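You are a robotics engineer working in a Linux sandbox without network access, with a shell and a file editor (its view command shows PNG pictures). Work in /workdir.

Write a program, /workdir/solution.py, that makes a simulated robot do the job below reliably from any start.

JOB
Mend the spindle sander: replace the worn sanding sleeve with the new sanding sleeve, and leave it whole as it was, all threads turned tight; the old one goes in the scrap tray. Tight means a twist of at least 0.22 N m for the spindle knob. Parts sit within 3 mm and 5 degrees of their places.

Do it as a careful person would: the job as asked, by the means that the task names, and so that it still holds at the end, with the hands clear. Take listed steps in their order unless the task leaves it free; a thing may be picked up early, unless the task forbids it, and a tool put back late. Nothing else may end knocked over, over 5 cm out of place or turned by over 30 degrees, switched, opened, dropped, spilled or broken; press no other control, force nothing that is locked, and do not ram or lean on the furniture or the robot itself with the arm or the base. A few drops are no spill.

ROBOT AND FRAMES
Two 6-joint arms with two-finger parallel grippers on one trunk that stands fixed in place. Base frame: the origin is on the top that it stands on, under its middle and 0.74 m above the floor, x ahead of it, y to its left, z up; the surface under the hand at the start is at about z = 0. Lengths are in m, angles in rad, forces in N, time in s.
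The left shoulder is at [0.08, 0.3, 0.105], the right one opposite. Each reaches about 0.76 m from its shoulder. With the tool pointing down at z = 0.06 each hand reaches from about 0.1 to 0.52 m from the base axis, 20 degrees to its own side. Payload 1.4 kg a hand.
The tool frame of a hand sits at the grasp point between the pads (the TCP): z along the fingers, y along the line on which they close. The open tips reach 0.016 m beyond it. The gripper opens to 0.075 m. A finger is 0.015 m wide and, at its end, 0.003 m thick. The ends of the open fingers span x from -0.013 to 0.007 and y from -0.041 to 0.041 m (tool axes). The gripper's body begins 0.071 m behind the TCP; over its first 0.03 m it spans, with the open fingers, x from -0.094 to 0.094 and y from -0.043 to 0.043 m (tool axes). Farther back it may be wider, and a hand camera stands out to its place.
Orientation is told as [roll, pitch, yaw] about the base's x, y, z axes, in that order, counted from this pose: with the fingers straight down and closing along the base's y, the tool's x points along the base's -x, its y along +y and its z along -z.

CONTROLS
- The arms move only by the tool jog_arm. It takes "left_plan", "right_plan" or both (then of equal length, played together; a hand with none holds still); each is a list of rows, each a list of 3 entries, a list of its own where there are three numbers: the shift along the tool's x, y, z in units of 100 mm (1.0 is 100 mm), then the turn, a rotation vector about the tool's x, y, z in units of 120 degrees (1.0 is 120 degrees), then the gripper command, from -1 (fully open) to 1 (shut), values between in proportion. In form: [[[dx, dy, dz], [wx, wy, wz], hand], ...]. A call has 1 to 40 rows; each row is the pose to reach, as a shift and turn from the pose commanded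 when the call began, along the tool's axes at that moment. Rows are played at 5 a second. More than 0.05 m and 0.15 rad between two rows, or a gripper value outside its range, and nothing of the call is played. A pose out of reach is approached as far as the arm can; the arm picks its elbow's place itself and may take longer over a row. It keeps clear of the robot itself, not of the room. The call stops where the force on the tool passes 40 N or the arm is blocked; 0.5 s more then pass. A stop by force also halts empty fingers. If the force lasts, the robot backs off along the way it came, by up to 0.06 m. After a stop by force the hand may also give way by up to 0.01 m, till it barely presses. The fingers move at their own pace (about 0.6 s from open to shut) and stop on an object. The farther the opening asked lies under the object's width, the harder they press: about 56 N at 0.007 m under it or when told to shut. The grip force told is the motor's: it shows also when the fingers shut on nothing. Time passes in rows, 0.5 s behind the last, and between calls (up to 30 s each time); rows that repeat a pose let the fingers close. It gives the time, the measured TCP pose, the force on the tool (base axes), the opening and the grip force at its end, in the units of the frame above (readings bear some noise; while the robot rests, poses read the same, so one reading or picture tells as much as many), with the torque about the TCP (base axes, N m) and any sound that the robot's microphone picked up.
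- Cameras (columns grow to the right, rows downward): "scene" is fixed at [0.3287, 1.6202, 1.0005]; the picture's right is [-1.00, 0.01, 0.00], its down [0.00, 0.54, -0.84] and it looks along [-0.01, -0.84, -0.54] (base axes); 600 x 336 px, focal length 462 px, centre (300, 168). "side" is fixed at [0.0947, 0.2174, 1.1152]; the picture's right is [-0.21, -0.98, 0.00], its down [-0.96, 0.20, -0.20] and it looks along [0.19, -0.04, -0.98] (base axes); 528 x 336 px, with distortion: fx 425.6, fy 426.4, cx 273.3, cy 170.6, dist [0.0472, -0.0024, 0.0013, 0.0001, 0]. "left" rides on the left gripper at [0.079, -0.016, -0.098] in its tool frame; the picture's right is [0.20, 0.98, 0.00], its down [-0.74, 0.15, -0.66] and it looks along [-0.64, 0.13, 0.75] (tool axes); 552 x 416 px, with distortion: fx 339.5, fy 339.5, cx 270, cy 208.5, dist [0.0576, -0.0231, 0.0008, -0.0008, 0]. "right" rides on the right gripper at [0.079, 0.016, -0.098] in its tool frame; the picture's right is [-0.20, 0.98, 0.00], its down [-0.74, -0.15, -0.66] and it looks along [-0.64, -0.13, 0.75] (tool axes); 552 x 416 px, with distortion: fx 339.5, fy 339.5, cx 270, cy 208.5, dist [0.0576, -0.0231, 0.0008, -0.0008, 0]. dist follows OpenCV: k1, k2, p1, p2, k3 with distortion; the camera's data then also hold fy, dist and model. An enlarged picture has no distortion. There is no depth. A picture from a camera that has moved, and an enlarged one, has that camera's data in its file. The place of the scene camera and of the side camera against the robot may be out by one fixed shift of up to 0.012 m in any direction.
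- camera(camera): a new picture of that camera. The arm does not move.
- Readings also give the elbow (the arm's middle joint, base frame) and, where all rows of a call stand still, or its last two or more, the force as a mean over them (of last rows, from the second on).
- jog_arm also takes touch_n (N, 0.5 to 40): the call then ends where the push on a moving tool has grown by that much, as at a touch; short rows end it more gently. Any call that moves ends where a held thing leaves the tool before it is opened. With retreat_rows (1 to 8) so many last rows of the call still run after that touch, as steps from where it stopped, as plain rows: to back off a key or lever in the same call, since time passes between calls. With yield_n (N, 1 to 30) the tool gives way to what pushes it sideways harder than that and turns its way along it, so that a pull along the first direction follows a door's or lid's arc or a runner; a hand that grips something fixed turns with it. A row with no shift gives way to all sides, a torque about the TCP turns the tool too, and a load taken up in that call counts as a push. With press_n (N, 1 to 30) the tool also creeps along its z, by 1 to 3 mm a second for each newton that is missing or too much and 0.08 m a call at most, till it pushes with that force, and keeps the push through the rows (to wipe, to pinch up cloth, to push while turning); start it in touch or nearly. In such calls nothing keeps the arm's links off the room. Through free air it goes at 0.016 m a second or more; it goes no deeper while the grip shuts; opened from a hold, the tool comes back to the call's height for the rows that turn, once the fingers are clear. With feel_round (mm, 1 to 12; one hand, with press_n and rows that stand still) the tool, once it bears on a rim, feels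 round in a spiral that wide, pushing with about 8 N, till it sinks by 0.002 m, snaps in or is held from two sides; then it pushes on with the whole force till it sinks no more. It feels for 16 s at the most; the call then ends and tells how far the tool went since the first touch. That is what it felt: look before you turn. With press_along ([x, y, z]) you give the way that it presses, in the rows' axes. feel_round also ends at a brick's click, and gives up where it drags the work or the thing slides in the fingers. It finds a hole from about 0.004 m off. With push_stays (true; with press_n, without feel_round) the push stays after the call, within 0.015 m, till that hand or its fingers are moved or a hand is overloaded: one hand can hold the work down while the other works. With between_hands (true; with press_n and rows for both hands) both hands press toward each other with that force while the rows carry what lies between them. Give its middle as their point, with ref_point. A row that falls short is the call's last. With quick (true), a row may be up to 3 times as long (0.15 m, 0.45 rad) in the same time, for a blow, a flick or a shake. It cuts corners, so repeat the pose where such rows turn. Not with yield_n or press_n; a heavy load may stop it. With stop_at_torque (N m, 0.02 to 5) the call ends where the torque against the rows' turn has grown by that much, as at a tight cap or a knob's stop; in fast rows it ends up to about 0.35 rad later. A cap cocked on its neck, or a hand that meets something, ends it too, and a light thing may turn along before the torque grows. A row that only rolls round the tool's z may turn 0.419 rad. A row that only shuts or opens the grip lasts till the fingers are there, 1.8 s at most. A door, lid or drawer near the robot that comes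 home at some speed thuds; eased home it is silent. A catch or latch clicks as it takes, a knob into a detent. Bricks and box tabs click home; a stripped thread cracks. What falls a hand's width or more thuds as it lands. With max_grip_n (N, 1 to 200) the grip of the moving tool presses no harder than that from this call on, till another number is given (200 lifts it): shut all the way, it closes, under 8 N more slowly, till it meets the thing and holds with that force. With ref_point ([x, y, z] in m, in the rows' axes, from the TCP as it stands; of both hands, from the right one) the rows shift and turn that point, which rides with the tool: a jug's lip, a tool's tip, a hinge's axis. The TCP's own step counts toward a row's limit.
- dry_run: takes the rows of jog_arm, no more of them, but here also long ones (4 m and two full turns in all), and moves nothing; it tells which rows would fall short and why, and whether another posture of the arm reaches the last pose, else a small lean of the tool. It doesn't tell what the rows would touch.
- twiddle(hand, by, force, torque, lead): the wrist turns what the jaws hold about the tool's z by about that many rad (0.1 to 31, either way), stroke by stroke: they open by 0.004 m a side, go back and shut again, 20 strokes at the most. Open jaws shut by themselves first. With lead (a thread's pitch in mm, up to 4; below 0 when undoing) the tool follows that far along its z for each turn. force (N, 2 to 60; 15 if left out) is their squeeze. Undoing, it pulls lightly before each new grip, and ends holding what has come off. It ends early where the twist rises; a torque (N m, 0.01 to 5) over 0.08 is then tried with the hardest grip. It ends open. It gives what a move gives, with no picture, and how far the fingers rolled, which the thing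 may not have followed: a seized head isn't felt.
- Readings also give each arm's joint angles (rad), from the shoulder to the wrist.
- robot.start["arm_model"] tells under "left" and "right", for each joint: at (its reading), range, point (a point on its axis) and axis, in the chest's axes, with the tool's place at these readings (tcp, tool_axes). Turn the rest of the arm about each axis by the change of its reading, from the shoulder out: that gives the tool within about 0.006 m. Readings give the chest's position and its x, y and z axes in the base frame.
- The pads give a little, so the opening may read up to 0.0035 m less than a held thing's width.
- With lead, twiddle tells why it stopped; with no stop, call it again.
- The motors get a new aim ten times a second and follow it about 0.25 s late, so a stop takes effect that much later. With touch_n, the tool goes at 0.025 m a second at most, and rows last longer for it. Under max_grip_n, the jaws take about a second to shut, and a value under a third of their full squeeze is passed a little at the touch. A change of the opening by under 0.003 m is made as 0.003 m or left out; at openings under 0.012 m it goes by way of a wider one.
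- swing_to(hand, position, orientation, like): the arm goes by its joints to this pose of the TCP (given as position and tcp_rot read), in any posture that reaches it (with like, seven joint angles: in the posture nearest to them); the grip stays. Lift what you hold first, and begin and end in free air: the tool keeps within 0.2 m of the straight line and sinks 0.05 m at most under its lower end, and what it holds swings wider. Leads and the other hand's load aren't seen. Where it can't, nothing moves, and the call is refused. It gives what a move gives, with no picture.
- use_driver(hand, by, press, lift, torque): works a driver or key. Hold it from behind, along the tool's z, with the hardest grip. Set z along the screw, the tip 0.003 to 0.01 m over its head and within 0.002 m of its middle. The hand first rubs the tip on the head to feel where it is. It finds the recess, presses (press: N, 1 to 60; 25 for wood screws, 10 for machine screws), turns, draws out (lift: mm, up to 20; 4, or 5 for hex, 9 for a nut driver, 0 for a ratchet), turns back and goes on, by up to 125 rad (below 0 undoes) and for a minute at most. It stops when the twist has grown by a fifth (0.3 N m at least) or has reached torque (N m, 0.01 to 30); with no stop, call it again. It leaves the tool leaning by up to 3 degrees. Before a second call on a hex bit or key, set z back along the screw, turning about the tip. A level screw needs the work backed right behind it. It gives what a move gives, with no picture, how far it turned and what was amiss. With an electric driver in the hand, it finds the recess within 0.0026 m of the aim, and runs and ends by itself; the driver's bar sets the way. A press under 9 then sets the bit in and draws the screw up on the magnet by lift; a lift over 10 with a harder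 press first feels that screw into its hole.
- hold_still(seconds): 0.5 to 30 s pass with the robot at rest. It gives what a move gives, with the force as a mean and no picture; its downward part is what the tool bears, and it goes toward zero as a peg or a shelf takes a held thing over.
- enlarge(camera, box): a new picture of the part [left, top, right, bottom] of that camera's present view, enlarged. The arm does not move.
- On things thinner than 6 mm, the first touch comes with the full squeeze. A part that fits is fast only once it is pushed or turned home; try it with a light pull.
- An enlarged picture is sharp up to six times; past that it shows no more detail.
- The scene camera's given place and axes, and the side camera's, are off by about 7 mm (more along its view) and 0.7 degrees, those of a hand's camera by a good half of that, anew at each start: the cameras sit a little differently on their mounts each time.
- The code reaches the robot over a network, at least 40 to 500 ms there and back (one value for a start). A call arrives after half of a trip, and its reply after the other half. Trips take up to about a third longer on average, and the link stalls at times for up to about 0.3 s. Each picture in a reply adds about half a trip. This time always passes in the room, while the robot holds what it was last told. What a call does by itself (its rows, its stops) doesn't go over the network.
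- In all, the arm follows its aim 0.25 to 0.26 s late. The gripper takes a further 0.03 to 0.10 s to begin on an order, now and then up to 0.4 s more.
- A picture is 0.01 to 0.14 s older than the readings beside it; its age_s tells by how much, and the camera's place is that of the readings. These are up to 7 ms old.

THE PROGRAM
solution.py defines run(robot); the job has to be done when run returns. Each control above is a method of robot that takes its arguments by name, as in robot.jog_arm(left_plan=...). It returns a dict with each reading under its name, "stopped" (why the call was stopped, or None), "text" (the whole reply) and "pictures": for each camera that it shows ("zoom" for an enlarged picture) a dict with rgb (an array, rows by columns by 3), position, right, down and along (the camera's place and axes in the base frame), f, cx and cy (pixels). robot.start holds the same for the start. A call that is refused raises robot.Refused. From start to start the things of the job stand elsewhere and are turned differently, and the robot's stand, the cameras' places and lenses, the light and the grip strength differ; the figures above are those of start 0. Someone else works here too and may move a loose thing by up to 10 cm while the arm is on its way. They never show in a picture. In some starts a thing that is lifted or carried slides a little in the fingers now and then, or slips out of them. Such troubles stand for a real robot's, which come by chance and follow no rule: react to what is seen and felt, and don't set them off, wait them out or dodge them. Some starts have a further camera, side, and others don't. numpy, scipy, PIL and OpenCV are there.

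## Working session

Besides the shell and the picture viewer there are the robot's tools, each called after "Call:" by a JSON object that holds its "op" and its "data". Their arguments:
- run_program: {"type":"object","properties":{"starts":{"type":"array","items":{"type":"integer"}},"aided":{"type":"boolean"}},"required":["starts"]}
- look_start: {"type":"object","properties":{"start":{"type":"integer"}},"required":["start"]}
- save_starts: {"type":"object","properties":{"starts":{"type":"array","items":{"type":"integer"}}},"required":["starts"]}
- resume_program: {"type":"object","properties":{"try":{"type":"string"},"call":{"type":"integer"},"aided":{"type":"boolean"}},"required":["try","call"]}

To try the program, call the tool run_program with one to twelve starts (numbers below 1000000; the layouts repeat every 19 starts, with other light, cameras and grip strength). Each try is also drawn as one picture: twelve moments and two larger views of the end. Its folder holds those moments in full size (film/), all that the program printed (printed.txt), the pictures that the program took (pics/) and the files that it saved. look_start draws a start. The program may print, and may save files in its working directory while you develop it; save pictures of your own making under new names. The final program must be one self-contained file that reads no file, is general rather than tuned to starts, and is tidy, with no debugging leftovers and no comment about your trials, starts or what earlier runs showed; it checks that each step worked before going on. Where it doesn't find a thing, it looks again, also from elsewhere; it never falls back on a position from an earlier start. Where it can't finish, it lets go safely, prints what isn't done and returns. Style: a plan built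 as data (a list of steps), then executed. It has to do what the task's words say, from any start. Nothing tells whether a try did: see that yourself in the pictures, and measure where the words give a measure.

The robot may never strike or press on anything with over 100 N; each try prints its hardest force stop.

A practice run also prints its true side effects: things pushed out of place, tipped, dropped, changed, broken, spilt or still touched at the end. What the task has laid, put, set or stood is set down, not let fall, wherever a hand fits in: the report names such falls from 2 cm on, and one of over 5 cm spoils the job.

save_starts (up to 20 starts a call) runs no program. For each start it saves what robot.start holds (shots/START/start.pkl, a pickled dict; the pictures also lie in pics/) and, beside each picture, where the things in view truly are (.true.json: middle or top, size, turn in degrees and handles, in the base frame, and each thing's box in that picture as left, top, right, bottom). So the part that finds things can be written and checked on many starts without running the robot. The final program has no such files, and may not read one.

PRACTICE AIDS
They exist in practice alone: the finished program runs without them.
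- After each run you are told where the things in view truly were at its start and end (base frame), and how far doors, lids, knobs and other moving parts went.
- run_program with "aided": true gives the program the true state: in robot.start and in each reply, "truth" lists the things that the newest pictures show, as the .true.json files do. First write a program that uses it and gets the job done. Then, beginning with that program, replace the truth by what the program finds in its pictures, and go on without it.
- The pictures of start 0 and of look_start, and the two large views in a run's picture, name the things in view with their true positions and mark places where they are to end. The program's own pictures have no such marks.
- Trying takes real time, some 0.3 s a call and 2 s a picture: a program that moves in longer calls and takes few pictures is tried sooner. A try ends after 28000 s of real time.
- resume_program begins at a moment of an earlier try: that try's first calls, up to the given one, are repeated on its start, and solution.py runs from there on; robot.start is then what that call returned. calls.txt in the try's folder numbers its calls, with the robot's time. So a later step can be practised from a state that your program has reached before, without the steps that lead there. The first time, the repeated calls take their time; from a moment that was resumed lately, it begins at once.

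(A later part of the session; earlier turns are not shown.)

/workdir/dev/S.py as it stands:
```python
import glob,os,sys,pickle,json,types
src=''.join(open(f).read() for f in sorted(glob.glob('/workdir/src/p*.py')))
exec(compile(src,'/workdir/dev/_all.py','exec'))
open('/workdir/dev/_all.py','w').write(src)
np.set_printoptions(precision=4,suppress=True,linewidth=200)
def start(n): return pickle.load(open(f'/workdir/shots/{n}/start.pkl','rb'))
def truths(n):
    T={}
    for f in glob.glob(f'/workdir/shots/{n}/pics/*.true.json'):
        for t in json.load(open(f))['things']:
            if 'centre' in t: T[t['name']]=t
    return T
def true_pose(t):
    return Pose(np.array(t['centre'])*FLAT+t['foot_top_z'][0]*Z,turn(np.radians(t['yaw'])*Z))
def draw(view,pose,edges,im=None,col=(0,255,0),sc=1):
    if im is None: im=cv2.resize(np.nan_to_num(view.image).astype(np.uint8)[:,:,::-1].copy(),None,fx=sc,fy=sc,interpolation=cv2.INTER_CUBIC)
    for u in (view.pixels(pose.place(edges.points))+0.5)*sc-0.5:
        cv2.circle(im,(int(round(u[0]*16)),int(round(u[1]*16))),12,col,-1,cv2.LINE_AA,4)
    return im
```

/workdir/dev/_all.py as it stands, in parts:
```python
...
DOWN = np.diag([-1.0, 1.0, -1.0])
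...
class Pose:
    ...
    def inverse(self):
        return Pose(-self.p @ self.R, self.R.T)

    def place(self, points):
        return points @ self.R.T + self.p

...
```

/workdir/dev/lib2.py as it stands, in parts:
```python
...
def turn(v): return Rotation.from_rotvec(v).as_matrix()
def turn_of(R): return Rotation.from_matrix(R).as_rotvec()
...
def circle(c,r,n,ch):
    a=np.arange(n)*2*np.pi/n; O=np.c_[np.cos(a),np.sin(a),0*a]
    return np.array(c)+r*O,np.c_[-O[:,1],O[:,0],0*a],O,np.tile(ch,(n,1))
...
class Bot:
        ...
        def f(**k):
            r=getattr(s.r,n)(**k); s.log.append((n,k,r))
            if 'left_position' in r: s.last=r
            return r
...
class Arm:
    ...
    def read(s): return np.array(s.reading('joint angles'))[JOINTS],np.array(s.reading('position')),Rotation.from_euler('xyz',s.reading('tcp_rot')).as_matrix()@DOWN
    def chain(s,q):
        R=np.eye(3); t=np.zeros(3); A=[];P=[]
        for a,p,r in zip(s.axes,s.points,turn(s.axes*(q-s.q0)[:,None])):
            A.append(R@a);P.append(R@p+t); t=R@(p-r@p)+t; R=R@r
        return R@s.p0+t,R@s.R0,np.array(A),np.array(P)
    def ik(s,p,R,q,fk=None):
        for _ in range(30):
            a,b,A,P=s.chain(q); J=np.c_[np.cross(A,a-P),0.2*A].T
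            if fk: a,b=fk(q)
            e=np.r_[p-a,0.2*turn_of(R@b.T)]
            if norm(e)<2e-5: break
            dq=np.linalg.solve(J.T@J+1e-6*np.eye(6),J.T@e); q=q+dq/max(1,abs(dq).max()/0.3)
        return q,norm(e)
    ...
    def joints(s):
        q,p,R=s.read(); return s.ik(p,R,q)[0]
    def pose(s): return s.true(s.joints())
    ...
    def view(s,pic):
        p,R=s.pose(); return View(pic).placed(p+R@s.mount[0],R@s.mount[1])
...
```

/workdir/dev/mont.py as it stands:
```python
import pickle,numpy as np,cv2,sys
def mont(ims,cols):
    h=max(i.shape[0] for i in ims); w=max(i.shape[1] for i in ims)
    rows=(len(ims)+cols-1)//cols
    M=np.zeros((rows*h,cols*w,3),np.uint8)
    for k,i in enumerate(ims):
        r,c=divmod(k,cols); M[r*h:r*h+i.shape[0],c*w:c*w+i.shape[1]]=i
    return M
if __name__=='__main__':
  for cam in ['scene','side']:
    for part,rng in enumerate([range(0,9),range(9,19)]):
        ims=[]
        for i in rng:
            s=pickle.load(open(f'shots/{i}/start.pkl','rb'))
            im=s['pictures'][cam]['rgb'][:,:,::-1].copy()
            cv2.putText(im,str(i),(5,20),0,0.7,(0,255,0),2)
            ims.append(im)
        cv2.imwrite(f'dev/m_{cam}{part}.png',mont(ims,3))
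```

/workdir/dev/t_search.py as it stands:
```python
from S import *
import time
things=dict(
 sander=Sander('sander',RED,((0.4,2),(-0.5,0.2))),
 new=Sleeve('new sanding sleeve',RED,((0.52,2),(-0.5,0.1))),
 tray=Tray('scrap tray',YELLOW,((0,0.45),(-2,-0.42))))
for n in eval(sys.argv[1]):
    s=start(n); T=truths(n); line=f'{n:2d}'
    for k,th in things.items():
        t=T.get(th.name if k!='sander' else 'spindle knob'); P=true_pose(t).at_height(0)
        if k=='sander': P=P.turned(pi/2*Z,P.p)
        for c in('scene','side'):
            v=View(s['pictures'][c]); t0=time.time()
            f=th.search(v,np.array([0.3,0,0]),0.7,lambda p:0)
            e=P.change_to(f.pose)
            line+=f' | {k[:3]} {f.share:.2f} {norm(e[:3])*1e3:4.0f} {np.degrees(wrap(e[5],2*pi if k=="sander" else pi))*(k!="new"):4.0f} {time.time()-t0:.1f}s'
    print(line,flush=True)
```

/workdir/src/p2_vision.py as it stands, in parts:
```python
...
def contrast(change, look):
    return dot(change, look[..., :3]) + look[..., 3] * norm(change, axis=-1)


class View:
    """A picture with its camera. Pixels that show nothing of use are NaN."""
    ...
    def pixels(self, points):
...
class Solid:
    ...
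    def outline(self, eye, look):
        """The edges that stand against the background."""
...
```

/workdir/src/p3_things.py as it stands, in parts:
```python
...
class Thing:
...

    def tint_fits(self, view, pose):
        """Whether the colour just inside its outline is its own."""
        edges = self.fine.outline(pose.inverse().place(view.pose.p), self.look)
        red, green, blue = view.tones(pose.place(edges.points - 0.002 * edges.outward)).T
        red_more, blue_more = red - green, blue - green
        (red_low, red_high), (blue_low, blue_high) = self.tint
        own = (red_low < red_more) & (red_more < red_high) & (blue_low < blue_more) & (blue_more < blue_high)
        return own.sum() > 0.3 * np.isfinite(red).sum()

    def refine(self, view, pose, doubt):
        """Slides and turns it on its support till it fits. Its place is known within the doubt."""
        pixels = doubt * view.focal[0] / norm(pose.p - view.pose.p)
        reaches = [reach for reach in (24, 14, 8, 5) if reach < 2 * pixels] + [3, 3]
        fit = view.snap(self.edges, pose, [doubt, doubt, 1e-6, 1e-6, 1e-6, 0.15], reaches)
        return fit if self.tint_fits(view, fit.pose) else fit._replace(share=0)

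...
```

```bash
cd /workdir; python - <<'E'
p='src/p3_things.py'; s=open(p).read()
a=s.index('    def tint_fits'); b=s.index('    def refine')
s=s[:a]+'''    def tint_fits(self, view, pose):
        """Whether its colour, where that shows best, is the right one."""
        edges = self.fine.outline(pose.inverse().place(view.pose.p), self.look)
        tones = view.tones(pose.place(edges.points - np.array([[[0.001]], [[0.003]], [[0.006]]]) * edges.outward))
        tones = tones[np.isfinite(tones[..., 0])]
        if len(tones) < 20:
            return False
        red, green, blue = np.median(tones[np.argsort(-contrast(tones, self.look))[:len(tones) // 3]], axis=0)
        self.seen=(round(float(red-green),2),round(float(blue-green),2))
        return all(low < more < high for more, (low, high) in zip((red - green, blue - green), self.tint))

'''+s[b:]
open(p,'w').write(s)
p='dev/t_search.py'; s=open(p).read()
s=s.replace("((0.4,2),(-0.5,0.2))","((0.2,2),(-0.5,0.2))").replace("((0.52,2),(-0.5,0.1))","((0.2,2),(-0.5,0.1))")
s=s.replace("{time.time()-t0:.1f}s'","{th.tint_fits(v,f.pose) and th.seen[k==\"tray\"]:5.2f}'")
open(p,'w').write(s)
E
export OPENBLAS_NUM_THREADS=1 OMP_NUM_THREADS=1; cd dev; time (python t_search.py "range(19)" & python t_search.py "range(19,38)" > t2.txt; wait; cat t2.txt)
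```

```text
 0 | san 0.88   21    0  0.72 | san 0.80   11   -0  0.61 | new 0.83   22    0  0.63 | new 0.82   10    0  0.76 | tra 0.96   19    0 -1.08 | tra 0.52   14   -0 -1.18
 1 | san 0.62   24    1  0.92 | san 0.96   10   -0  0.64 | new 0.87   34    0  1.06 | new 0.82   10    0  0.78 | tra 0.61   18    1 -1.29 | tra 0.66   10   -2 -0.94
 2 | san 0.68   16    0  0.95 | san 0.95    4    0  0.50 | new 0.68   15    0  0.82 | new 0.82    2    0  0.63 | tra 0.81   16    1 -1.11 | tra 0.68    5   -0 -0.86
 3 | san 0.70   18   -1  0.94 | san 0.94    9    0  0.58 | new 0.74   15    0  0.80 | new 0.81   10    0  0.78 | tra 0.90   22    0 -0.98 | tra 0.66    9   -1 -0.85
 4 | san 0.66   24   -0  0.88 | san 0.53   10   -0  0.77 | new 0.88   23   -0  0.84 | new 0.44   21   -0  0.50 | tra 0.75   23   -1 -1.19 | tra 0.94    5   -1 -1.11
 5 | san 0.95    7    0  0.81 | san 0.94    7    0  0.60 | new 0.92   10   -0  0.77 | new 0.80    7   -0  0.70 | tra 0.83    3    1 -0.97 | tra 0.56    8    1 -0.76
 6 | san 0.90   15   -0  0.82 | san 0.94   16    0  0.57 | new 0.82   20    0  0.78 | new 0.81   16    0  0.67 | tra 0.40   13   -4 -1.10 | tra 0.69   15   -1 -0.98
 7 | san 0.93   18   -0  0.83 | san 0.99   13   -0  0.57 | new 0.85   19   -0  0.79 | new 0.82   16   -0  0.73 | tra 0.90   19   -0 -0.88 | tra 0.48   10    2 -0.92
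 8 | san 0.88   12   -0  0.75 | san 0.94   14    0  0.58 | new 0.87    9   -0  0.76 | new 0.82   15   -0  0.69 | tra 0.47   23   89 -0.85 | tra 0.61   12   -1 -1.10
 9 | san 0.65   17    0  0.74 | san 0.98    8    0  0.59 | new 0.35   15   -0  0.89 | new 0.81    8   -0  0.77 | tra 0.56   12    1 -0.77 | tra 0.92   12    0 -0.96
10 | san 0.13  588 -121  0.49 | san 0.98    4    0  0.67 | new 0.26   19    0  0.85 | new 0.82    5    0  0.86 | tra 0.49   11    0 -1.03 | tra 0.67    4    0 -1.15
11 | san 0.96    4    0  0.79 | san 0.70    9    0  0.60 | new 0.83    3    0  0.82 | new 0.82    8    0  0.77 | tra 0.70    9    0 -1.33 | tra 0.70   11    1 -1.12
12 | san 0.51   18   -0  0.88 | san 0.90    7    0  0.59 | new 0.91   27    0  0.81 | new 0.83    9    0  0.73 | tra 0.69   16    0 -1.03 | tra 0.78    8   -0 -0.93
13 | san 0.11  240   86  0.76 | san 0.98    9    0  0.59 | new 0.86   15    0  0.79 | new 0.82    8    0  0.73 | tra 0.85   18    0 -1.21 | tra 0.85   10   -0 -1.13
14 | san 0.78   27    1  0.85 | san 0.96    2    0  0.57 | new 0.85   31    0  0.84 | new 0.81    2    0  0.79 | tra 0.73   22    0 -1.08 | tra 0.48    2    1 -1.10
15 | san 0.86   25    1  0.90 | san 0.95    4   -0  0.57 | new 0.44   30   -0  0.60 | new 0.50  450   -0  0.23 | tra 0.66   18    1 -0.94 | tra 0.71    5    0 -1.14
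16 | san 0.91    5    0  0.65 | san 0.99   12   -0  0.59 | new 0.83    2   -0  0.56 | new 0.86   12   -0  0.79 | tra 0.74    4    0 -0.98 | tra 0.59   12    0 -1.02
17 | san 0.86   19   -0  0.78 | san 0.97    7    0  0.62 | new 0.89   19   -0  0.80 | new 0.83    6   -0  0.82 | tra 0.53   18    2 -0.82 | tra 0.73    9    0 -0.76
18 | san 0.91   16    0  0.87 | san 0.96    6   -0  0.62 | new 0.91   16    0  1.08 | new 0.85    5    0  0.78 | tra 0.51   16    1 -1.00 | tra 0.71    8   -0 -1.03
19 | san 0.87   15   -0  1.03 | san 0.62   15  179  0.61 | new 0.33   38    0  0.93 | new 0.81   14    0  0.81 | tra 0.90   18   -0 -1.31 | tra 0.85   13   -0 -1.17
20 | san 0.96    6   -1  0.86 | san 1.00   11   -0  0.58 | new 0.93    6    0  0.95 | new 0.84   10    0  0.75 | tra 0.50   27   89 -1.07 | tra 0.63   14    2 -1.18
21 | san 0.49   16    1  0.69 | san 0.95   13   -0  0.62 | new 0.87   19    0  0.78 | new 0.81   13    0  0.83 | tra 0.79   14    2 -1.40 | tra 0.74   14   -1 -0.94
22 | san 0.83   33    1  0.85 | san 0.98    7    0  0.67 | new 0.83   42    0  0.77 | new 0.86    6    0  0.82 | tra 0.77   33    1 -1.32 | tra 0.56   10    0 -1.02
23 | san 0.88   11   -1  0.77 | san 0.96   15   -0  0.62 | new 0.83   12   -0  0.75 | new 0.80   15   -0  0.70 | tra 0.78    7   -1 -0.90 | tra 0.61   15   -1 -0.96
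24 | san 0.77   10   -0  0.94 | san 0.95    8    0  0.54 | new 0.95   10   -0  0.96 | new 0.79    8   -0  0.44 | tra 0.89   13    0 -1.02 | tra 0.78    9    0 -1.07
25 | san 0.50   35    1  0.82 | san 0.94   14   -0  0.48 | new 0.28   61    0  1.11 | new 0.80   13    0  0.55 | tra 0.95   26   -0 -1.17 | tra 0.87   14   -1 -0.89
26 | san 0.87   17   -0  0.96 | san 0.85    5   -0  0.69 | new 0.92   16   -0  0.95 | new 0.52  392   -0  0.66 | tra 0.64   19   -0 -1.16 | tra 0.49   27   90 -1.03
27 | san 0.85    2    0  0.80 | san 1.00    4    0  0.65 | new 0.90    2   -0  0.82 | new 0.48  410   -0  0.62 | tra 0.46    2    0 -1.04 | tra 0.57    7   -0 -1.28
28 | san 0.69   13    0  0.84 | san 0.96    5    0  0.55 | new 0.94   10   -0  0.96 | new 0.83    6   -0  0.74 | tra 0.84   18   -1 -1.11 | tra 0.66    4   -3 -0.98
29 | san 0.45    7 -180  0.70 | san 0.96   10    0  0.57 | new 0.86    8    0  0.78 | new 0.81    9    0  0.73 | tra 0.41   47   59 -0.75 | tra 0.69    7    1 -1.03
30 | san 0.95    7    0  0.89 | san 0.91    2    0  0.55 | new 0.92    6    0  0.79 | new 0.81    2    0  0.50 | tra 0.77   10    1 -1.07 | tra 0.56    4    1 -0.85
31 | san 0.96   10   -0  0.83 | san 0.90    6    0  0.60 | new 0.85   10    0  0.81 | new 0.51  222    0  0.52 | tra 0.74   10   -0 -1.19 | tra 0.96    4    0 -1.25
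32 | san 0.85    3   -1  0.96 | san 0.99   14    0  0.61 | new 0.89    5    0  0.97 | new 0.54  197    0  0.53 | tra 0.53   44   90 -1.02 | tra 0.89   16    0 -1.26
33 | san 0.95    7    0  0.70 | san 0.96    9    0  0.62 | new 0.91    7    0  0.79 | new 0.82    8    0  0.89 | tra 0.40  180  -39 -0.43 | tra 0.64   12    1 -1.17
34 | san 0.95   20    0  0.74 | san 0.93   13    0  0.53 | new 0.84   21   -0  0.73 | new 0.80   13   -0  0.44 | tra 0.44   17   -3 -0.92 | tra 0.81   14    1 -1.04
35 | san 0.87    4   -1  0.85 | san 0.98    3    0  0.65 | new 0.89    6   -0  0.90 | new 0.82    2   -0  0.84 | tra 0.70    1   -1 -1.22 | tra 0.62    7   -0 -1.22
36 | san 0.76   18    0  0.79 | san 0.96    7   -0  0.58 | new 0.85   20   -0  0.72 | new 0.57    8   -0  0.41 | tra 0.73   15    1 -1.05 | tra 0.81    5    0 -1.01
37 | san 0.94   20   -0  0.85 | san 0.95    6   -0  0.59 | new 0.29   10    0  0.98 | new 0.79    5    0  0.49 | tra 0.44   25   -2 -1.17 | tra 0.83    9   -2 -1.03
real	1m29.778s
user	2m39.179s
sys	0m15.948s
```

```bash
cd /workdir; python - <<'E'
import pickle,glob
import numpy as np
seen=set()
for f in sorted(glob.glob('runs/*/log.pkl')):
    L=pickle.load(open(f,'rb'))
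    for n,k,r in L:
        key=(n,bool(r.get('stopped')))
        if n=='dry_run': key=(n,r['text'][:60])
        if key in seen or (n=='dry_run' and sum(k[0]=='dry_run' for k in seen)>5): continue
        seen.add(key)
        print(f,n,[x for x in r.keys()],r.get('stopped')); print('   ',[l for l in r['text'].split('\n') if not l.startswith(('left_','right_','chest'))][:6])
m=L[0][2]['arm_model']['right']
for k,v in m.items(): print(k,v)
E
cat runs/016_start8/printed.txt | tail -30 | cut -c1-260; ls runs/016_start8
```

```text
runs/003_start8/log.pkl start ['stopped', 'text', 'time', 'left_position', 'left_tcp_rot', 'left_wrist_force', 'left_torque', 'left_gripper_width', 'left_gripper_force', 'left_joint angles', 'left_elbow', 'right_position', 'right_tcp_rot', 'right_wrist_force', 'right_torque', 'right_gripper_width', 'right_gripper_force', 'right_joint angles', 'right_elbow', 'chest position', 'chest axes', 'truth', 'pictures', 'arm_model'] None
    ['time: 0.0']
runs/003_start8/log.pkl jog_arm ['stopped', 'text', 'time', 'left_position', 'left_tcp_rot', 'left_wrist_force', 'left_torque', 'left_gripper_width', 'left_gripper_force', 'left_joint angles', 'left_elbow', 'right_position', 'right_tcp_rot', 'right_wrist_force', 'right_torque', 'right_gripper_width', 'right_gripper_force', 'right_joint angles', 'right_elbow', "right joints allow a turn about the tool's z of", 'chest position', 'chest axes', 'truth', 'pictures'] None
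    ['time: 2.8', "right joints allow a turn about the tool's z of: [2.094, -2.094]"]
runs/003_start8/log.pkl camera ['stopped', 'text', 'taken', 'truth', 'pictures'] None
    ['taken']
runs/003_start8/log.pkl enlarge ['stopped', 'text', '2.14 times; it has an f, cx and cy of its own', 'truth', 'pictures'] None
    ['2.14 times; it has an f, cx and cy of its own']
runs/008_start8/log.pkl twiddle ['stopped', 'text', 'time', 'left_position', 'left_tcp_rot', 'left_wrist_force', 'left_mean force', 'left_torque', 'left_gripper_width', 'left_gripper_force', 'left_joint angles', 'left_elbow', 'right_position', 'right_tcp_rot', 'right_wrist_force', 'right_mean force', 'right_torque', 'right_gripper_width', 'right_gripper_force', 'right_joint angles', 'right_elbow', 'chest position', 'chest axes', 'fingers rolled', 'strokes', 'truth', 'pictures'] None
    ['time: 90.3', 'fingers rolled: -1.955', 'strokes: 4']
runs/012_start8/log.pkl jog_arm ['stopped', 'text', 'time', 'left_position', 'left_tcp_rot', 'left_wrist_force', 'left_torque', 'left_gripper_width', 'left_gripper_force', 'left_joint angles', 'left_elbow', 'right_position', 'right_tcp_rot', 'right_wrist_force', 'right_torque', 'right_gripper_width', 'right_gripper_force', 'right_joint angles', 'right_elbow', "right joints allow a turn about the tool's z of", 'chest position', 'chest axes', 'stopped in row 3 (right hand)', 'truth', 'pictures'] stopped in row 3 (right hand): the held thing left the tool; the commanded pose is now the measured one
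    ['time: 302.7', "right joints allow a turn about the tool's z of: [2.269, -2.094]", 'stopped in row 3 (right hand): the held thing left the tool; the commanded pose is now the measured one']
runs/015_start8/log.pkl hold_still ['stopped', 'text', 'time', 'left_position', 'left_tcp_rot', 'left_wrist_force', 'left_mean force', 'left_torque', 'left_gripper_width', 'left_gripper_force', 'left_joint angles', 'left_elbow', 'right_position', 'right_tcp_rot', 'right_wrist_force', 'right_mean force', 'right_torque', 'right_gripper_width', 'right_gripper_force', 'right_joint angles', 'right_elbow', 'chest position', 'chest axes', 'truth', 'pictures'] None
    ['time: 22.0']
at [0.00611, 0.45937, 0.0, 1.26571, 1.4474, 1.56853, 0.01536]
range [[-2.58309, 3.01942], [-1.53589, 2.05949], [0.0, 0.0], [0.03491, 3.05433], [-1.53589, 1.53589], [0.03491, 3.10669], [-2.05949, 2.05949]]
point [[0.06, -0.3, -0.0409], [0.08, -0.2999, 0.0], [0.08, -0.2999, 0.0], [0.197, -0.2991, 0.2367], [0.4483, -0.2976, 0.2583], [0.4855, -0.2974, 0.1831], [0.445, -0.2975, 0.1491]]
axis [[0.0, 0.0, 1.0], [-0.0062, 1.0, 0.0], [0.0, 0.0, 0.0], [-0.0062, 1.0, 0.0], [-0.0062, 1.0, 0.0], [-0.9995, -0.0062, 0.0309], [-0.0309, 0.0021, -0.9995]]
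slides [False, False, False, False, False, False, False]
tcp [0.3969, -0.2969, 0.0195]
tool_axes [[-0.9995, 0.0093, 0.0309], [0.0093, 1.0, 0.0019], [-0.0309, 0.0021, -0.9995]]
turn 539 t 720.1 p [ 0.2695 -0.0344  0.0851] lag [ 0.5 -0.6 -0. ] rot [0.0065 0.0161 0.2745] F [0.9, 2.5, 0.4] T [-0.17, 0.0, 0.09] w 0.031 26.5 None []
[  2.7 -11.8  14.1 -12.9  13.8  15.5]
turn 541 t 722.3 p [ 0.2697 -0.0345  0.0848] lag [ 0.3 -0.5  0.3] rot [0.0062 0.015  0.0166] F [-0.1, 1.4, 0.3] T [-0.05, 0.01, 0.06] w 0.031 26.5 None []
[ 3.6 -9.1  8.8 -6.3 14.9 20.3]
turn 543 t 724.5 p [ 0.27   -0.0342  0.0848] lag [-0.  -0.8  0.3] rot [ 0.0039  0.018  -0.2383] F [0.5, 1.2, -0.4] T [0.06, -0.01, 0.1] w 0.031 26.9 None []
[  4.8 -12.   12.   -6.4  17.3  28.4]
turn 545 t 726.7 p [ 0.2699 -0.0339  0.0848] lag [ 0.1 -1.1  0.3] rot [ 0.0016  0.0168 -0.4986] F [0.8, 1.4, 0.2] T [0.09, 0.02, 0.12] w 0.031 26.1 None []
[  4.4 -10.5   9.6  -2.9  16.5  29.5]
turn 547 t 728.9 p [ 0.2704 -0.0341  0.0844] lag [-0.4 -0.9  0.7] rot [-0.0002  0.0132 -0.7551] F [0.4, 0.7, 0.1] T [0.13, -0.17, 0.13] w 0.031 26.2 None []
[  5.1 -10.    7.8   1.   13.2  35.4]
      [0.27, -0.035, 0.077] 2.0 0 [0.063, 0.091]
  sight 162 off [ 0.3847 -0.2401  0.1878] [ 0.0006  0.1008 -0.1575]
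grip 554 t 737.0 p [ 0.2696 -0.0352  0.0848] lag [-2.   1.2 -1.1] rot [ 0.0012 -0.0058  2.3593] F [-0.2, -0.6, 0.3] T [0.09, -0.07, 0.03] w 0.031 27.0 None []
turn 556 t 739.3 p [ 0.2705 -0.0356  0.0848] lag [-0.5  0.6 -0.3] rot [ 0.0032 -0.0064  2.1171] F [0.4, -0.3, -0.2] T [0.01, -0.04, 0.12] w 0.031 27.4 None []
[ 4.1  4.5 -3.9 -0.8  7.2 26.8]
turn 558 t 741.5 p [ 0.2703 -0.0353  0.0847] lag [-0.3  0.3 -0.2] rot [ 0.0042 -0.0049  1.8619] F [-1.4, -1.2, 0.5] T [-0.02, 0.05, 0.14] w 0.031 26.8 None []
[ 1.9  4.2 -4.1 -0.2  6.4 31.2]
turn 560 t 743.7 p [ 0.27   -0.0353  0.0847] lag [ 0.   0.3 -0.2] rot [ 0.0057 -0.0072  1.6051] F [-3.4, -0.9, -0.1] T [-0.17, 0.06, 0.16] w 0.031 27.3 None []
[ 1.1  7.2 -8.2  3.4  8.9 35.4]
      [0.27, -0.035, 0.077] -41.0 0 [0.063, 0.091]
turn 563 t 746.1 p [ 0.27   -0.035   0.0847] lag [-0.  -0.  -0.2] rot [ 0.0071 -0.001   1.3521] F [-1.9, -1.8, -0.1] T [-0.08, 0.08, 0.23] w 0.031 27.5 None []
[-1.5  1.  -0.5 -2.5  6.9 41.6]
      [0.27, -0.035, 0.077] -55.0 0 [0.063, 0.091]
turn 566 t 748.6 p [ 0.2702 -0.0349  0.0845] lag [-0.2 -0.1  0. ] rot [ 0.0081 -0.0021  1.1084] F [-1.7, -1.9, 0.1] T [-0.09, 0.03, 0.37] w 0.031 27.1 None []
[-3.1  1.7 -2.1  0.8  8.3 58.1]
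      [0.27, -0.035, 0.076] -69.0 0 [0.062, 0.09]
turn 569 t 751.1 p [ 0.2705 -0.0344  0.0841] lag [-0.5 -0.6  0.4] rot [ 0.0104 -0.0018  0.8647] F [-1.0, 0.3, 0.4] T [0.04, 0.02, 0.56] w 0.0314 28.2 None []
[-4.6 -2.1  1.8  2.2 10.3 74.7]
      [0.27, -0.035, 0.076] -82.0 0 [0.062, 0.09]
      [0.27, -0.035, 0.076] -82.0 0 [0.062, 0.09]
calls.txt
film
film.png
log.pkl
pics
printed.txt
solution.py
```

```bash
cd /workdir; cat > dev/t_hand.py <<'E'
from S import *
from mont import mont
ims=[]
for n,c,h in((1,'scene','left'),(6,'scene','left'),(4,'side','left'),(8,'scene','right'),(3,'side','right'),(4,'scene','right')):
    s=start(n); v=View(s['pictures'][c])
    P=Pose(s[h+'_position'],Rotation.from_euler('xyz',s[h+'_tcp_rot']).as_matrix()@DOWN)
    sc=4
    im=cv2.resize(np.clip(255*(v.image/255)**0.55,0,255).astype(np.uint8)[:,:,::-1].copy(),None,fx=sc,fy=sc,interpolation=cv2.INTER_CUBIC)
    for (a,b),col in (((0.094,0.043),(0,0,255)),((0.043,0.094),(0,255,0))):
        pts=np.array([[a,b,-0.071],[a,-b,-0.071],[-a,-b,-0.071],[-a,b,-0.071]])
        cv2.polylines(im,[(v.pixels(P.place(pts))*sc).astype(np.int32)],True,col,1)
    for q in ([0,0.04,0.015],[0,-0.04,0.015],[0.079,0,-0.098]):
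        cv2.circle(im,tuple((v.pixels(P.place(np.array(q)))*sc).astype(int)),3,(255,255,0),-1)
    u=(v.pixels(P.place(np.array([0,0,-0.08])))*sc).astype(int); u=np.clip(u,[320,300],np.array(im.shape[1::-1])-[320,300])
    ims.append(im[u[1]-300:u[1]+300,u[0]-320:u[0]+320])
cv2.imwrite('v.png',mont(ims,3))
E
cd dev; python t_hand.py
```

```text
(no output)
```

View /workdir/dev/v.png

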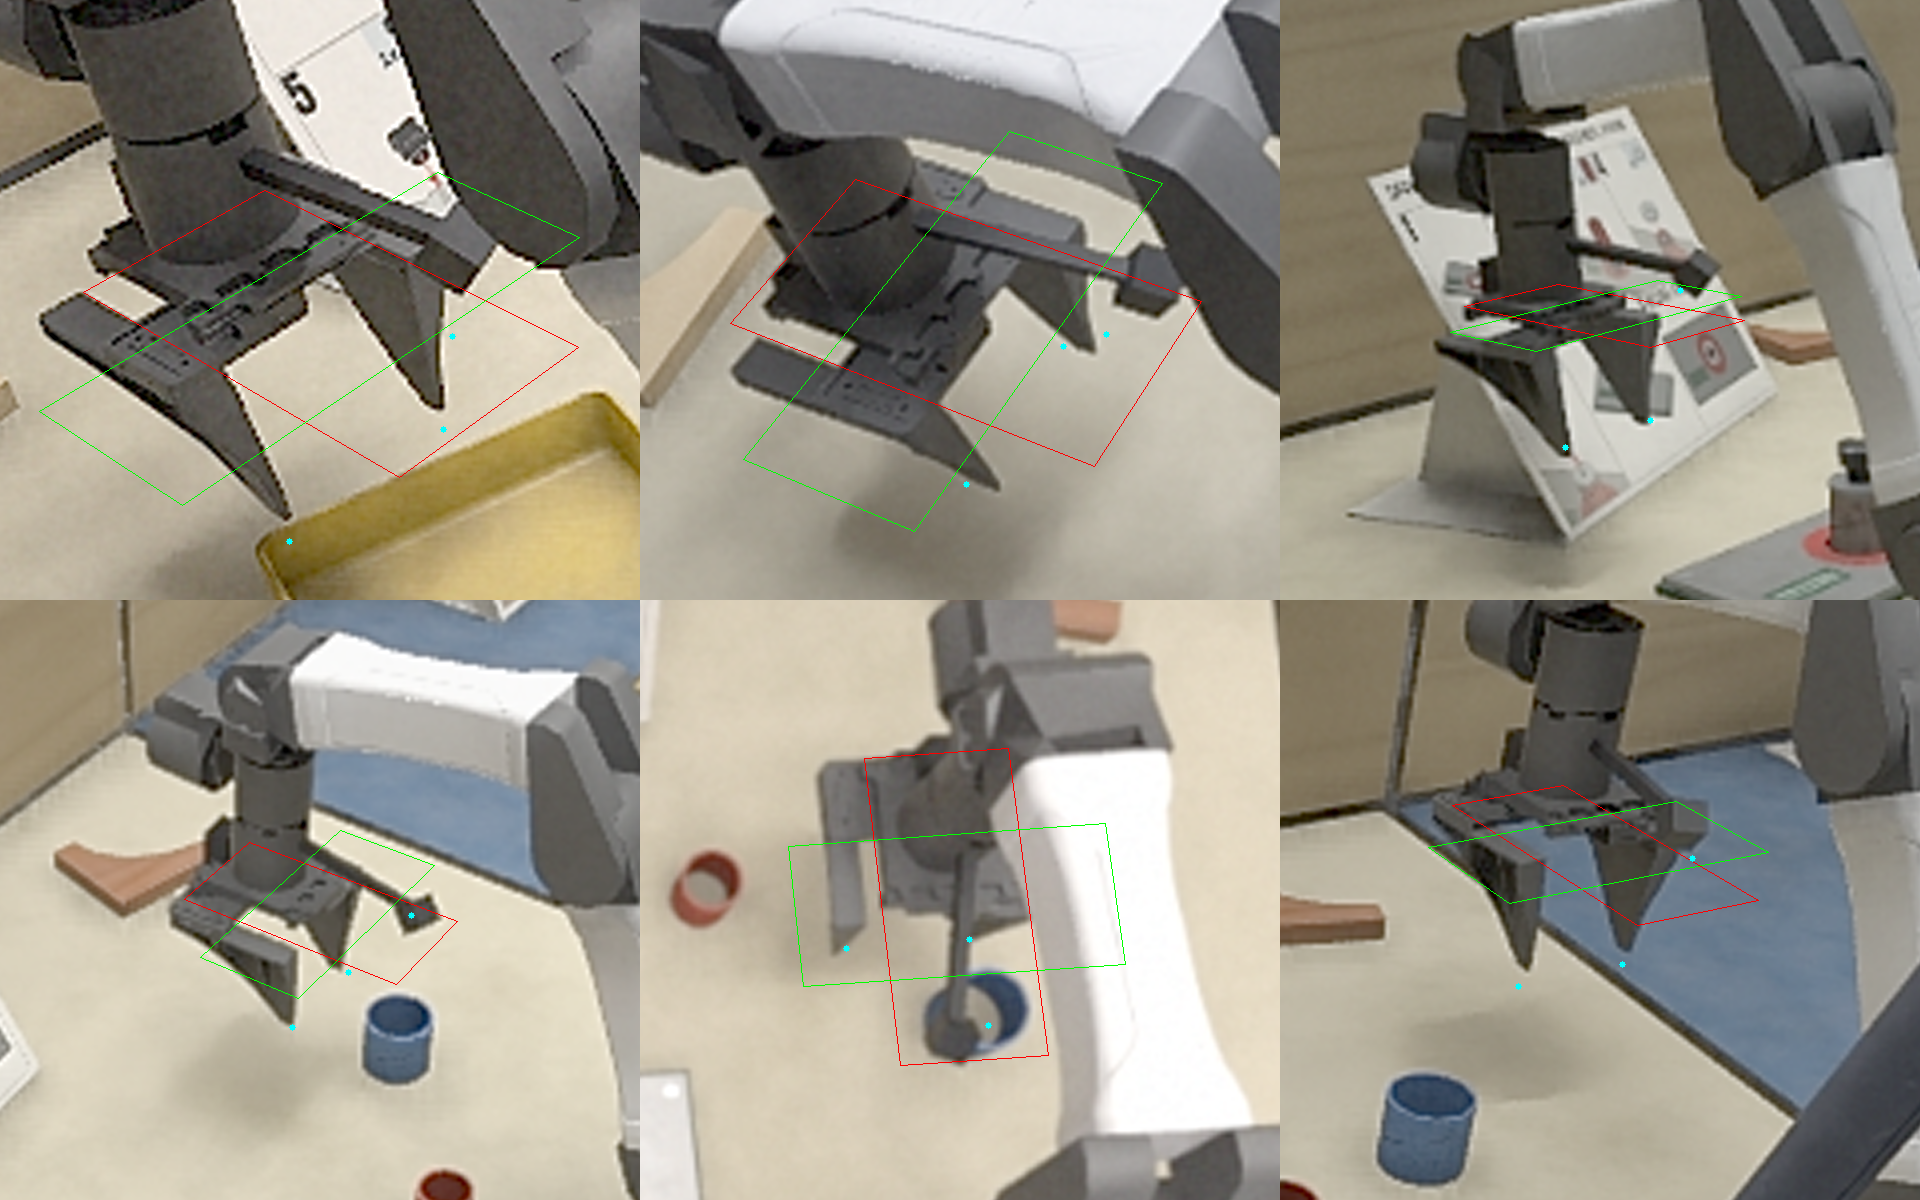

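```bash
cd /workdir; cat > dev/e12.py <<'E'
def run(robot):
    b=Bot(robot); s=b.start; a=Arm(b,'right',s); a.true=lambda q:a.chain(q)[:2]
    first=0
    for r in (0.10,0.12,0.14,0.16):
      for z in (0.034,0.10):
        for tilt in (0,-0.3):
            out=''
            for roll in (0,0.5,1.0,1.4,1.8):
                az=0.75; P=a.foot+[r*np.cos(az),r*np.sin(az),z]; R=turn(EZ*(az+roll))@turn(-EY*tilt)@DOWN
                q1,e=a.ik(P,R,np.array([az,0,2,1.0,1.57,-roll])); q0=a.joints()
                p0,R0=a.aim; rows=[]
                for t in np.linspace(0,1,9)[1:]:
                    p,Q=a.chain(q0+(q1-q0)*t)[:2]; rows.append([list(R0.T@(p-p0)*10),list(turn_of(R0.T@Q)/2.0944),-1])
                rep=robot.dry_run(right_plan=rows)
                lim=np.min(np.minimum(q1-a.range[:,0],a.range[:,1]-q1))
                print(r,z,tilt,roll,'lim %.2f'%lim,np.round(q1,2),{k:v for k,v in rep.items() if k!='text' and k!='truth'} if first<3 else '',rep['text'][:230].replace('\n',' / ')); first+=1
E
cat dev/lib2.py dev/e12.py > solution.py
```

```text
(no output)
```

Call:
{"op": "run_program", "data": {"starts": [2], "aided": true}}

```text
start 2: the program ran to its end; ended at 12 s after 80 calls; force stops 0; side effects: none; picture: runs/017_start2/film.png
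truly, at the start (base frame, m): new sanding sleeve middle [0.147, -0.217, 0.025], turned -80.0 degrees; spindle washer middle [0.27, -0.035, 0.061], turned -90.0 degrees; spindle knob middle [0.27, -0.035, 0.077], turned -90.0 degrees; worn sanding sleeve middle [0.27, -0.035, 0.033], turned -90.0 degrees; scrap tray top [0.252, 0.318, 0.004], turned -117.0 degrees; wide sanding sleeve middle [0.36, -0.375, 0.025], turned -90.0 degrees; scrap tray middle [0.252, 0.318, 0.02], turned -117.0 degrees; spindle sander leaflet middle [0.632, -0.112, 0.133], turned -104.0 degrees; maple shelf bracket middle [0.698, 0.383, 0.01], turned -82.0 degrees; cherry shelf bracket middle [0.694, -0.465, 0.01], turned -104.0 degrees
truly, at the end (base frame, m): new sanding sleeve middle [0.147, -0.217, 0.025], turned -80.0 degrees; spindle washer middle [0.27, -0.035, 0.061], turned -90.0 degrees; spindle knob middle [0.27, -0.035, 0.077], turned -90.0 degrees; worn sanding sleeve middle [0.27, -0.035, 0.033], turned -90.0 degrees; scrap tray top [0.252, 0.318, 0.004], turned -117.0 degrees; wide sanding sleeve middle [0.36, -0.375, 0.025], turned -90.0 degrees; scrap tray middle [0.252, 0.318, 0.02], turned -117.0 degrees; spindle sander leaflet middle [0.632, -0.112, 0.133], turned -104.0 degrees; maple shelf bracket middle [0.698, 0.383, 0.01], turned -82.0 degrees; cherry shelf bracket middle [0.694, -0.465, 0.01], turned -104.0 degrees
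.25 [ 0.87 -0.36  2.22  1.28  1.57 -0.38]  every row is in reach
0.14 0.1 0 1.0 lim 0.23 [ 0.97 -0.41  2.25  1.3   1.57 -0.78]  every row is in reach
0.14 0.1 0 1.4 lim 0.21 [ 1.04 -0.47  2.28  1.33  1.57 -1.11]  every row is in reach
0.14 0.1 0 1.8 lim 0.17 [ 1.07 -0.54  2.31  1.36  1.57 -1.48]  every row is in reach
0.14 0.1 -0.3 0 lim 0.11 [ 0.75 -0.05  2.07  1.42  1.57 -0.  ]  every row is in reach
0.14 0.1 -0.3 0.5 lim 0.12 [ 0.95 -0.08  2.1   1.41  1.66 -0.29]  every row is in reach
0.14 0.1 -0.3 1.0 lim 0.15 [ 1.13 -0.17  2.17  1.39  1.74 -0.59]  every row is in reach
0.14 0.1 -0.3 1.4 lim 0.17 [ 1.27 -0.29  2.26  1.37  1.8  -0.85]  every row is in reach
0.14 0.1 -0.3 1.8 lim 0.18 [ 1.39 -0.44  2.35  1.36  1.85 -1.14]  every row is in reach
0.16 0.034 0 0 lim 0.57 [ 0.75 -0.2   2.37  0.97  1.57 -0.  ]  every row is in reach
0.16 0.034 0 0.5 lim 0.56 [ 0.86 -0.22  2.39  0.97  1.57 -0.39]  every row is in reach
0.16 0.034 0 1.0 lim 0.55 [ 0.95 -0.27  2.42  0.99  1.57 -0.8 ]  every row is in reach
0.16 0.034 0 1.4 lim 0.53 [ 1.   -0.33  2.47  1.01  1.57 -1.15]  every row is in reach
0.16 0.034 0 1.8 lim 0.50 [ 1.03 -0.41  2.51  1.04  1.57 -1.52]  every row is in reach
0.16 0.034 -0.3 0 lim 0.39 [ 0.75  0.11  2.18  1.15  1.57 -0.  ]  every row is in reach
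0.16 0.034 -0.3 0.5 lim 0.40 [ 0.93  0.08  2.21  1.13  1.66 -0.31]  every row is in reach
0.16 0.034 -0.3 1.0 lim 0.45 [ 1.1  -0.01  2.3   1.09  1.75 -0.63]  every row is in reach
0.16 0.034 -0.3 1.4 lim 0.49 [ 1.22 -0.13  2.41  1.04  1.81 -0.9 ]  every row is in reach
0.16 0.034 -0.3 1.8 lim 0.52 [ 1.32 -0.3   2.53  1.01  1.85 -1.22]  every row is in reach
0.16 0.1 0 0 lim 0.28 [ 0.75 -0.26  2.15  1.25  1.57 -0.  ]  every row is in reach
0.16 0.1 0 0.5 lim 0.28 [ 0.86 -0.28  2.16  1.26  1.57 -0.39]  every row is in reach
0.16 0.1 0 1.0 lim 0.26 [ 0.95 -0.33  2.2   1.27  1.57 -0.8 ]  every row is in reach
0.16 0.1 0 1.4 lim 0.24 [ 1.   -0.38  2.23  1.29  1.57 -1.15]  every row is in reach
0.16 0.1 0 1.8 lim 0.21 [ 1.03 -0.46  2.27  1.32  1.57 -1.52]  every row is in reach
0.16 0.1 -0.3 0 lim 0.11 [ 0.75  0.02  2.    1.42  1.57 -0.  ]  every row is in reach
0.16 0.1 -0.3 0.5 lim 0.13 [ 0.93 -0.01  2.03  1.41  1.66 -0.31]  every row is in reach
0.16 0.1 -0.3 1.0 lim 0.16 [ 1.1  -0.1   2.11  1.37  1.75 -0.63]  every row is in reach
0.16 0.1 -0.3 1.4 lim 0.20 [ 1.22 -0.22  2.21  1.34  1.81 -0.9 ]  every row is in reach
0.16 0.1 -0.3 1.8 lim 0.23 [ 1.32 -0.38  2.31  1.31  1.85 -1.22]  every row is in reach
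```

```bash
cd /workdir; head -50 runs/017_start2/printed.txt | cut -c1-330
```

```text
0.1 0.034 0 0 lim 0.47 [ 0.75 -0.47  2.55  1.07  1.57 -0.  ] {'stopped': None, 'right hand would fall short': "row 7, 8 (row 7: the arm would meet the robot's body; short by 0.016 m and 0.035 rad; no clear posture reaches the last pose from here; it does with the tool turned by [-0.524, 0.017, 0.0] rad about the base axes)", 'pi
0.1 0.034 0 0.5 lim 0.46 [ 0.9  -0.49  2.56  1.07  1.57 -0.35] {'stopped': None, 'right hand would fall short': "row 7, 8 (row 7: the arm would meet the robot's body; short by 0.015 m and 0.07 rad; no clear posture reaches the last pose from here)", 'pictures': {}} right hand would fall short: row 7, 8 (row 7: the arm would meet
0.1 0.034 0 1.0 lim 0.43 [ 1.04 -0.54  2.58  1.1   1.57 -0.71] {'stopped': None, 'right hand would fall short': "row 8 (row 8: the arm would meet the robot's body; short by 0.025 m and 0.14 rad; no clear posture reaches the last pose from here)", 'pictures': {}} right hand would fall short: row 8 (row 8: the arm would meet the r
0.1 0.034 0 1.4 lim 0.39 [ 1.13 -0.61  2.61  1.14  1.57 -1.02]  right hand would fall short: row 8 (row 8: the arm would meet the robot's body; short by 0.036 m and 0.279 rad; no clear posture reaches the last pose from here)
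0.1 0.034 0 1.8 lim 0.33 [ 1.19 -0.7   2.64  1.2   1.57 -1.36]  right hand would fall short: row 7, 8 (row 7: the arm would meet the robot's body; short by 0.006 m and 0.052 rad; no clear posture reaches the last pose from here)
0.1 0.034 -0.3 0 lim 0.39 [ 0.75 -0.12  2.41  1.15  1.57 -0.  ]  right hand would fall short: row 8 (row 8: the arm would meet the robot's body; short by 0.023 m and 0.07 rad; no clear posture reaches the last pose from here; it does with the tool turned by [-0.262, 0.017, 0.052] rad about the 
0.1 0.034 -0.3 0.5 lim 0.39 [ 0.99 -0.14  2.43  1.15  1.65 -0.25]  right hand would fall short: row 8 (row 8: the arm would meet the robot's body; short by 0.024 m and 0.122 rad; no clear posture reaches the last pose from here)
0.1 0.034 -0.3 1.0 lim 0.40 [ 1.22 -0.23  2.49  1.14  1.72 -0.51]  right hand would fall short: row 8 (row 8: the arm would meet the robot's body; short by 0.025 m and 0.157 rad; no clear posture reaches the last pose from here)
0.1 0.034 -0.3 1.4 lim 0.40 [ 1.41 -0.34  2.57  1.14  1.77 -0.72]  right hand would fall short: row 8 (row 8: the arm would meet the robot's body; short by 0.031 m and 0.279 rad; no clear posture reaches the last pose from here)
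0.1 0.034 -0.3 1.8 lim 0.37 [ 1.59 -0.5   2.65  1.17  1.82 -0.94]  right hand would fall short: row 7, 8 (row 7: the arm would meet the robot's body; short by 0.01 m and 0.105 rad; no clear posture reaches the last pose from here)
0.1 0.1 0 0 lim 0.19 [ 0.75 -0.51  2.3   1.35  1.57 -0.  ]  right hand would fall short: row 8 (row 8: the arm would meet the robot's body; short by 0.005 m and 0.017 rad; no clear posture reaches the last pose from here; it does with the tool turned by [-0.192, -0.175, 0.0] rad about the 
0.1 0.1 0 0.5 lim 0.18 [ 0.9  -0.52  2.31  1.36  1.57 -0.35]  every row is in reach
0.1 0.1 0 1.0 lim 0.15 [ 1.04 -0.57  2.33  1.38  1.57 -0.71]  right hand would fall short: row 8 (row 8: the arm would meet the robot's body; short by 0.007 m and 0.052 rad; no clear posture reaches the last pose from here)
0.1 0.1 0 1.4 lim 0.12 [ 1.13 -0.63  2.35  1.42  1.57 -1.02]  right hand would fall short: row 8 (row 8: the arm would meet the robot's body; short by 0.013 m and 0.122 rad; no clear posture reaches the last pose from here)
0.1 0.1 0 1.8 lim 0.07 [ 1.19 -0.7   2.38  1.46  1.57 -1.36]  right hand would fall short: row 8 (row 8: the arm would meet the robot's body; short by 0.015 m and 0.157 rad; no clear posture reaches the last pose from here)
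0.1 0.1 -0.3 0 lim 0.09 [ 0.75 -0.21  2.21  1.44  1.57 -0.  ]  every row is in reach
0.1 0.1 -0.3 0.5 lim 0.09 [ 0.99 -0.24  2.23  1.44  1.65 -0.25]  every row is in reach
0.1 0.1 -0.3 1.0 lim 0.10 [ 1.22 -0.32  2.28  1.44  1.72 -0.51]  right hand would fall short: row 8 (row 8: the arm would meet the robot's body; short by 0.003 m and 0.035 rad; no clear posture reaches the last pose from here)
0.1 0.1 -0.3 1.4 lim 0.09 [ 1.41 -0.42  2.34  1.44  1.77 -0.72]  right hand would fall short: row 8 (row 8: the arm would meet the robot's body; short by 0.006 m and 0.07 rad; no clear posture reaches the last pose from here)
0.1 0.1 -0.3 1.8 lim 0.07 [ 1.59 -0.56  2.41  1.47  1.82 -0.94]  right hand would fall short: row 8 (row 8: the arm would meet the robot's body; short by 0.012 m and 0.157 rad; no clear posture reaches the last pose from here)
0.12 0.034 0 0 lim 0.51 [ 0.75 -0.37  2.49  1.02  1.57 -0.  ]  right hand would fall short: row 7, 8 (row 7: the arm would meet the robot's body; short by 0.003 m and 0.0 rad; no clear posture reaches the last pose from here; it does with the tool turned by [-0.384, -0.349, 0.0] rad about the
0.12 0.034 0 0.5 lim 0.51 [ 0.88 -0.39  2.5   1.03  1.57 -0.37]  right hand would fall short: row 8 (row 8: the arm would meet the robot's body; short by 0.037 m and 0.157 rad; no clear posture reaches the last pose from here; it does with the tool turned by [-0.489, 0.157, 0.0] rad about the b
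0.12 0.034 0 1.0 lim 0.48 [ 1.   -0.45  2.53  1.05  1.57 -0.75]  right hand would fall short: row 8 (row 8: the arm would meet the robot's body; short by 0.006 m and 0.035 rad; no clear posture reaches the last pose from here; it does with the tool turned by [-0.052, 0.262, 0.0] rad about the b
0.12 0.034 0 1.4 lim 0.45 [ 1.08 -0.52  2.57  1.09  1.57 -1.07]  right hand would fall short: row 8 (row 8: the arm would meet the robot's body; short by 0.014 m and 0.105 rad; no clear posture reaches the last pose from here; it does with the tool turned by [-0.279, 0.436, 0.0] rad about the b
0.12 0.034 0 1.8 lim 0.40 [ 1.12 -0.6   2.61  1.14  1.57 -1.43]  right hand would fall short: row 8 (row 8: the arm would meet the robot's body; short by 0.018 m and 0.175 rad; no clear posture reaches the last pose from here; it does with the tool turned by [-0.436, 0.297, 0.0] rad about the b
0.12 0.034 -0.3 0 lim 0.39 [ 0.75 -0.04  2.34  1.14  1.57 -0.  ]  right hand would fall short: row 8 (row 8: the arm would meet the robot's body; short by 0.004 m and 0.017 rad; no clear posture reaches the last pose from here; it does with the tool turned by [-0.175, -0.175, 0.07] rad about the
0.12 0.034 -0.3 0.5 lim 0.40 [ 0.96 -0.07  2.36  1.13  1.65 -0.27]  right hand would fall short: row 8 (row 8: the arm would meet the robot's body; short by 0.005 m and 0.017 rad; no clear posture reaches the last pose from here; it does with the tool turned by [-0.227, -0.105, 0.052] rad about th
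0.12 0.034 -0.3 1.0 lim 0.42 [ 1.18 -0.15  2.44  1.11  1.73 -0.55]  right hand would fall short: row 8 (row 8: the arm would meet the robot's body; short by 0.006 m and 0.035 rad; no clear posture reaches the last pose from here; it does with the tool turned by [-0.052, 0.244, -0.07] rad about the
0.12 0.034 -0.3 1.4 lim 0.44 [ 1.34 -0.27  2.52  1.1   1.79 -0.79]  right hand would fall short: row 8 (row 8: the arm would meet the robot's body; short by 0.013 m and 0.122 rad; no clear posture reaches the last pose from here)
0.12 0.034 -0.3 1.8 lim 0.43 [ 1.48 -0.43  2.62  1.11  1.83 -1.05]  right hand would fall short: row 8 (row 8: the arm would meet the robot's body; short by 0.024 m and 0.262 rad; no clear posture reaches the last pose from here; it does with the tool turned by [-0.087, 0.506, -0.105] rad about th
0.12 0.1 0 0 lim 0.23 [ 0.75 -0.42  2.26  1.31  1.57 -0.  ]  every row is in reach
0.12 0.1 0 0.5 lim 0.22 [ 0.88 -0.44  2.26  1.32  1.57 -0.37]  every row is in reach
0.12 0.1 0 1.0 lim 0.20 [ 1.   -0.49  2.29  1.34  1.57 -0.75]  every row is in reach
0.12 0.1 0 1.4 lim 0.17 [ 1.08 -0.55  2.32  1.37  1.57 -1.07]  every row is in reach
0.12 0.1 0 1.8 lim 0.12 [ 1.12 -0.62  2.35  1.41  1.57 -1.43]  every row is in reach
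0.12 0.1 -0.3 0 lim 0.11 [ 0.75 -0.13  2.14  1.43  1.57 -0.  ]  every row is in reach
0.12 0.1 -0.3 0.5 lim 0.11 [ 0.96 -0.16  2.16  1.42  1.65 -0.27]  every row is in reach
0.12 0.1 -0.3 1.0 lim 0.13 [ 1.18 -0.24  2.23  1.41  1.73 -0.55]  every row is in reach
0.12 0.1 -0.3 1.4 lim 0.13 [ 1.34 -0.36  2.3   1.4   1.79 -0.79]  every row is in reach
0.12 0.1 -0.3 1.8 lim 0.13 [ 1.48 -0.5   2.38  1.41  1.83 -1.05]  every row is in reach
0.14 0.034 0 0 lim 0.55 [ 0.75 -0.28  2.43  0.99  1.57 -0.  ]  right hand would fall short: row 8 (row 8: the arm would meet the robot's body; short by 0.02 m and 0.052 rad; no clear posture reaches the last pose from here; it does with the tool turned by [-0.262, 0.017, 0.0] rad about the ba
0.14 0.034 0 0.5 lim 0.54 [ 0.87 -0.3   2.45  1.    1.57 -0.38]  right hand would fall short: row 8 (row 8: the arm would meet the robot's body; short by 0.016 m and 0.07 rad; no clear posture reaches the last pose from here; it does with the tool turned by [-0.244, 0.087, 0.0] rad about the ba
0.14 0.034 0 1.0 lim 0.52 [ 0.97 -0.36  2.48  1.02  1.57 -0.78]  every row is in reach
0.14 0.034 0 1.4 lim 0.49 [ 1.04 -0.42  2.52  1.04  1.57 -1.11]  every row is in reach
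0.14 0.034 0 1.8 lim 0.45 [ 1.07 -0.5   2.56  1.08  1.57 -1.48]  every row is in reach
0.14 0.034 -0.3 0 lim 0.39 [ 0.75  0.04  2.26  1.14  1.57 -0.  ]  every row is in reach
0.14 0.034 -0.3 0.5 lim 0.41 [ 0.95  0.01  2.29  1.13  1.66 -0.29]  every row is in reach
0.14 0.034 -0.3 1.0 lim 0.44 [ 1.13 -0.08  2.37  1.1   1.74 -0.59]  every row is in reach
0.14 0.034 -0.3 1.4 lim 0.47 [ 1.27 -0.2   2.47  1.07  1.8  -0.85]  every row is in reach
0.14 0.034 -0.3 1.8 lim 0.48 [ 1.39 -0.37  2.58  1.05  1.85 -1.14]  right hand would fall short: row 8 (row 8: the arm would meet the robot's body; short by 0.012 m and 0.14 rad; no clear posture reaches the last pose from here; it does with the tool turned by [-0.052, 0.244, -0.052] rad about the
```

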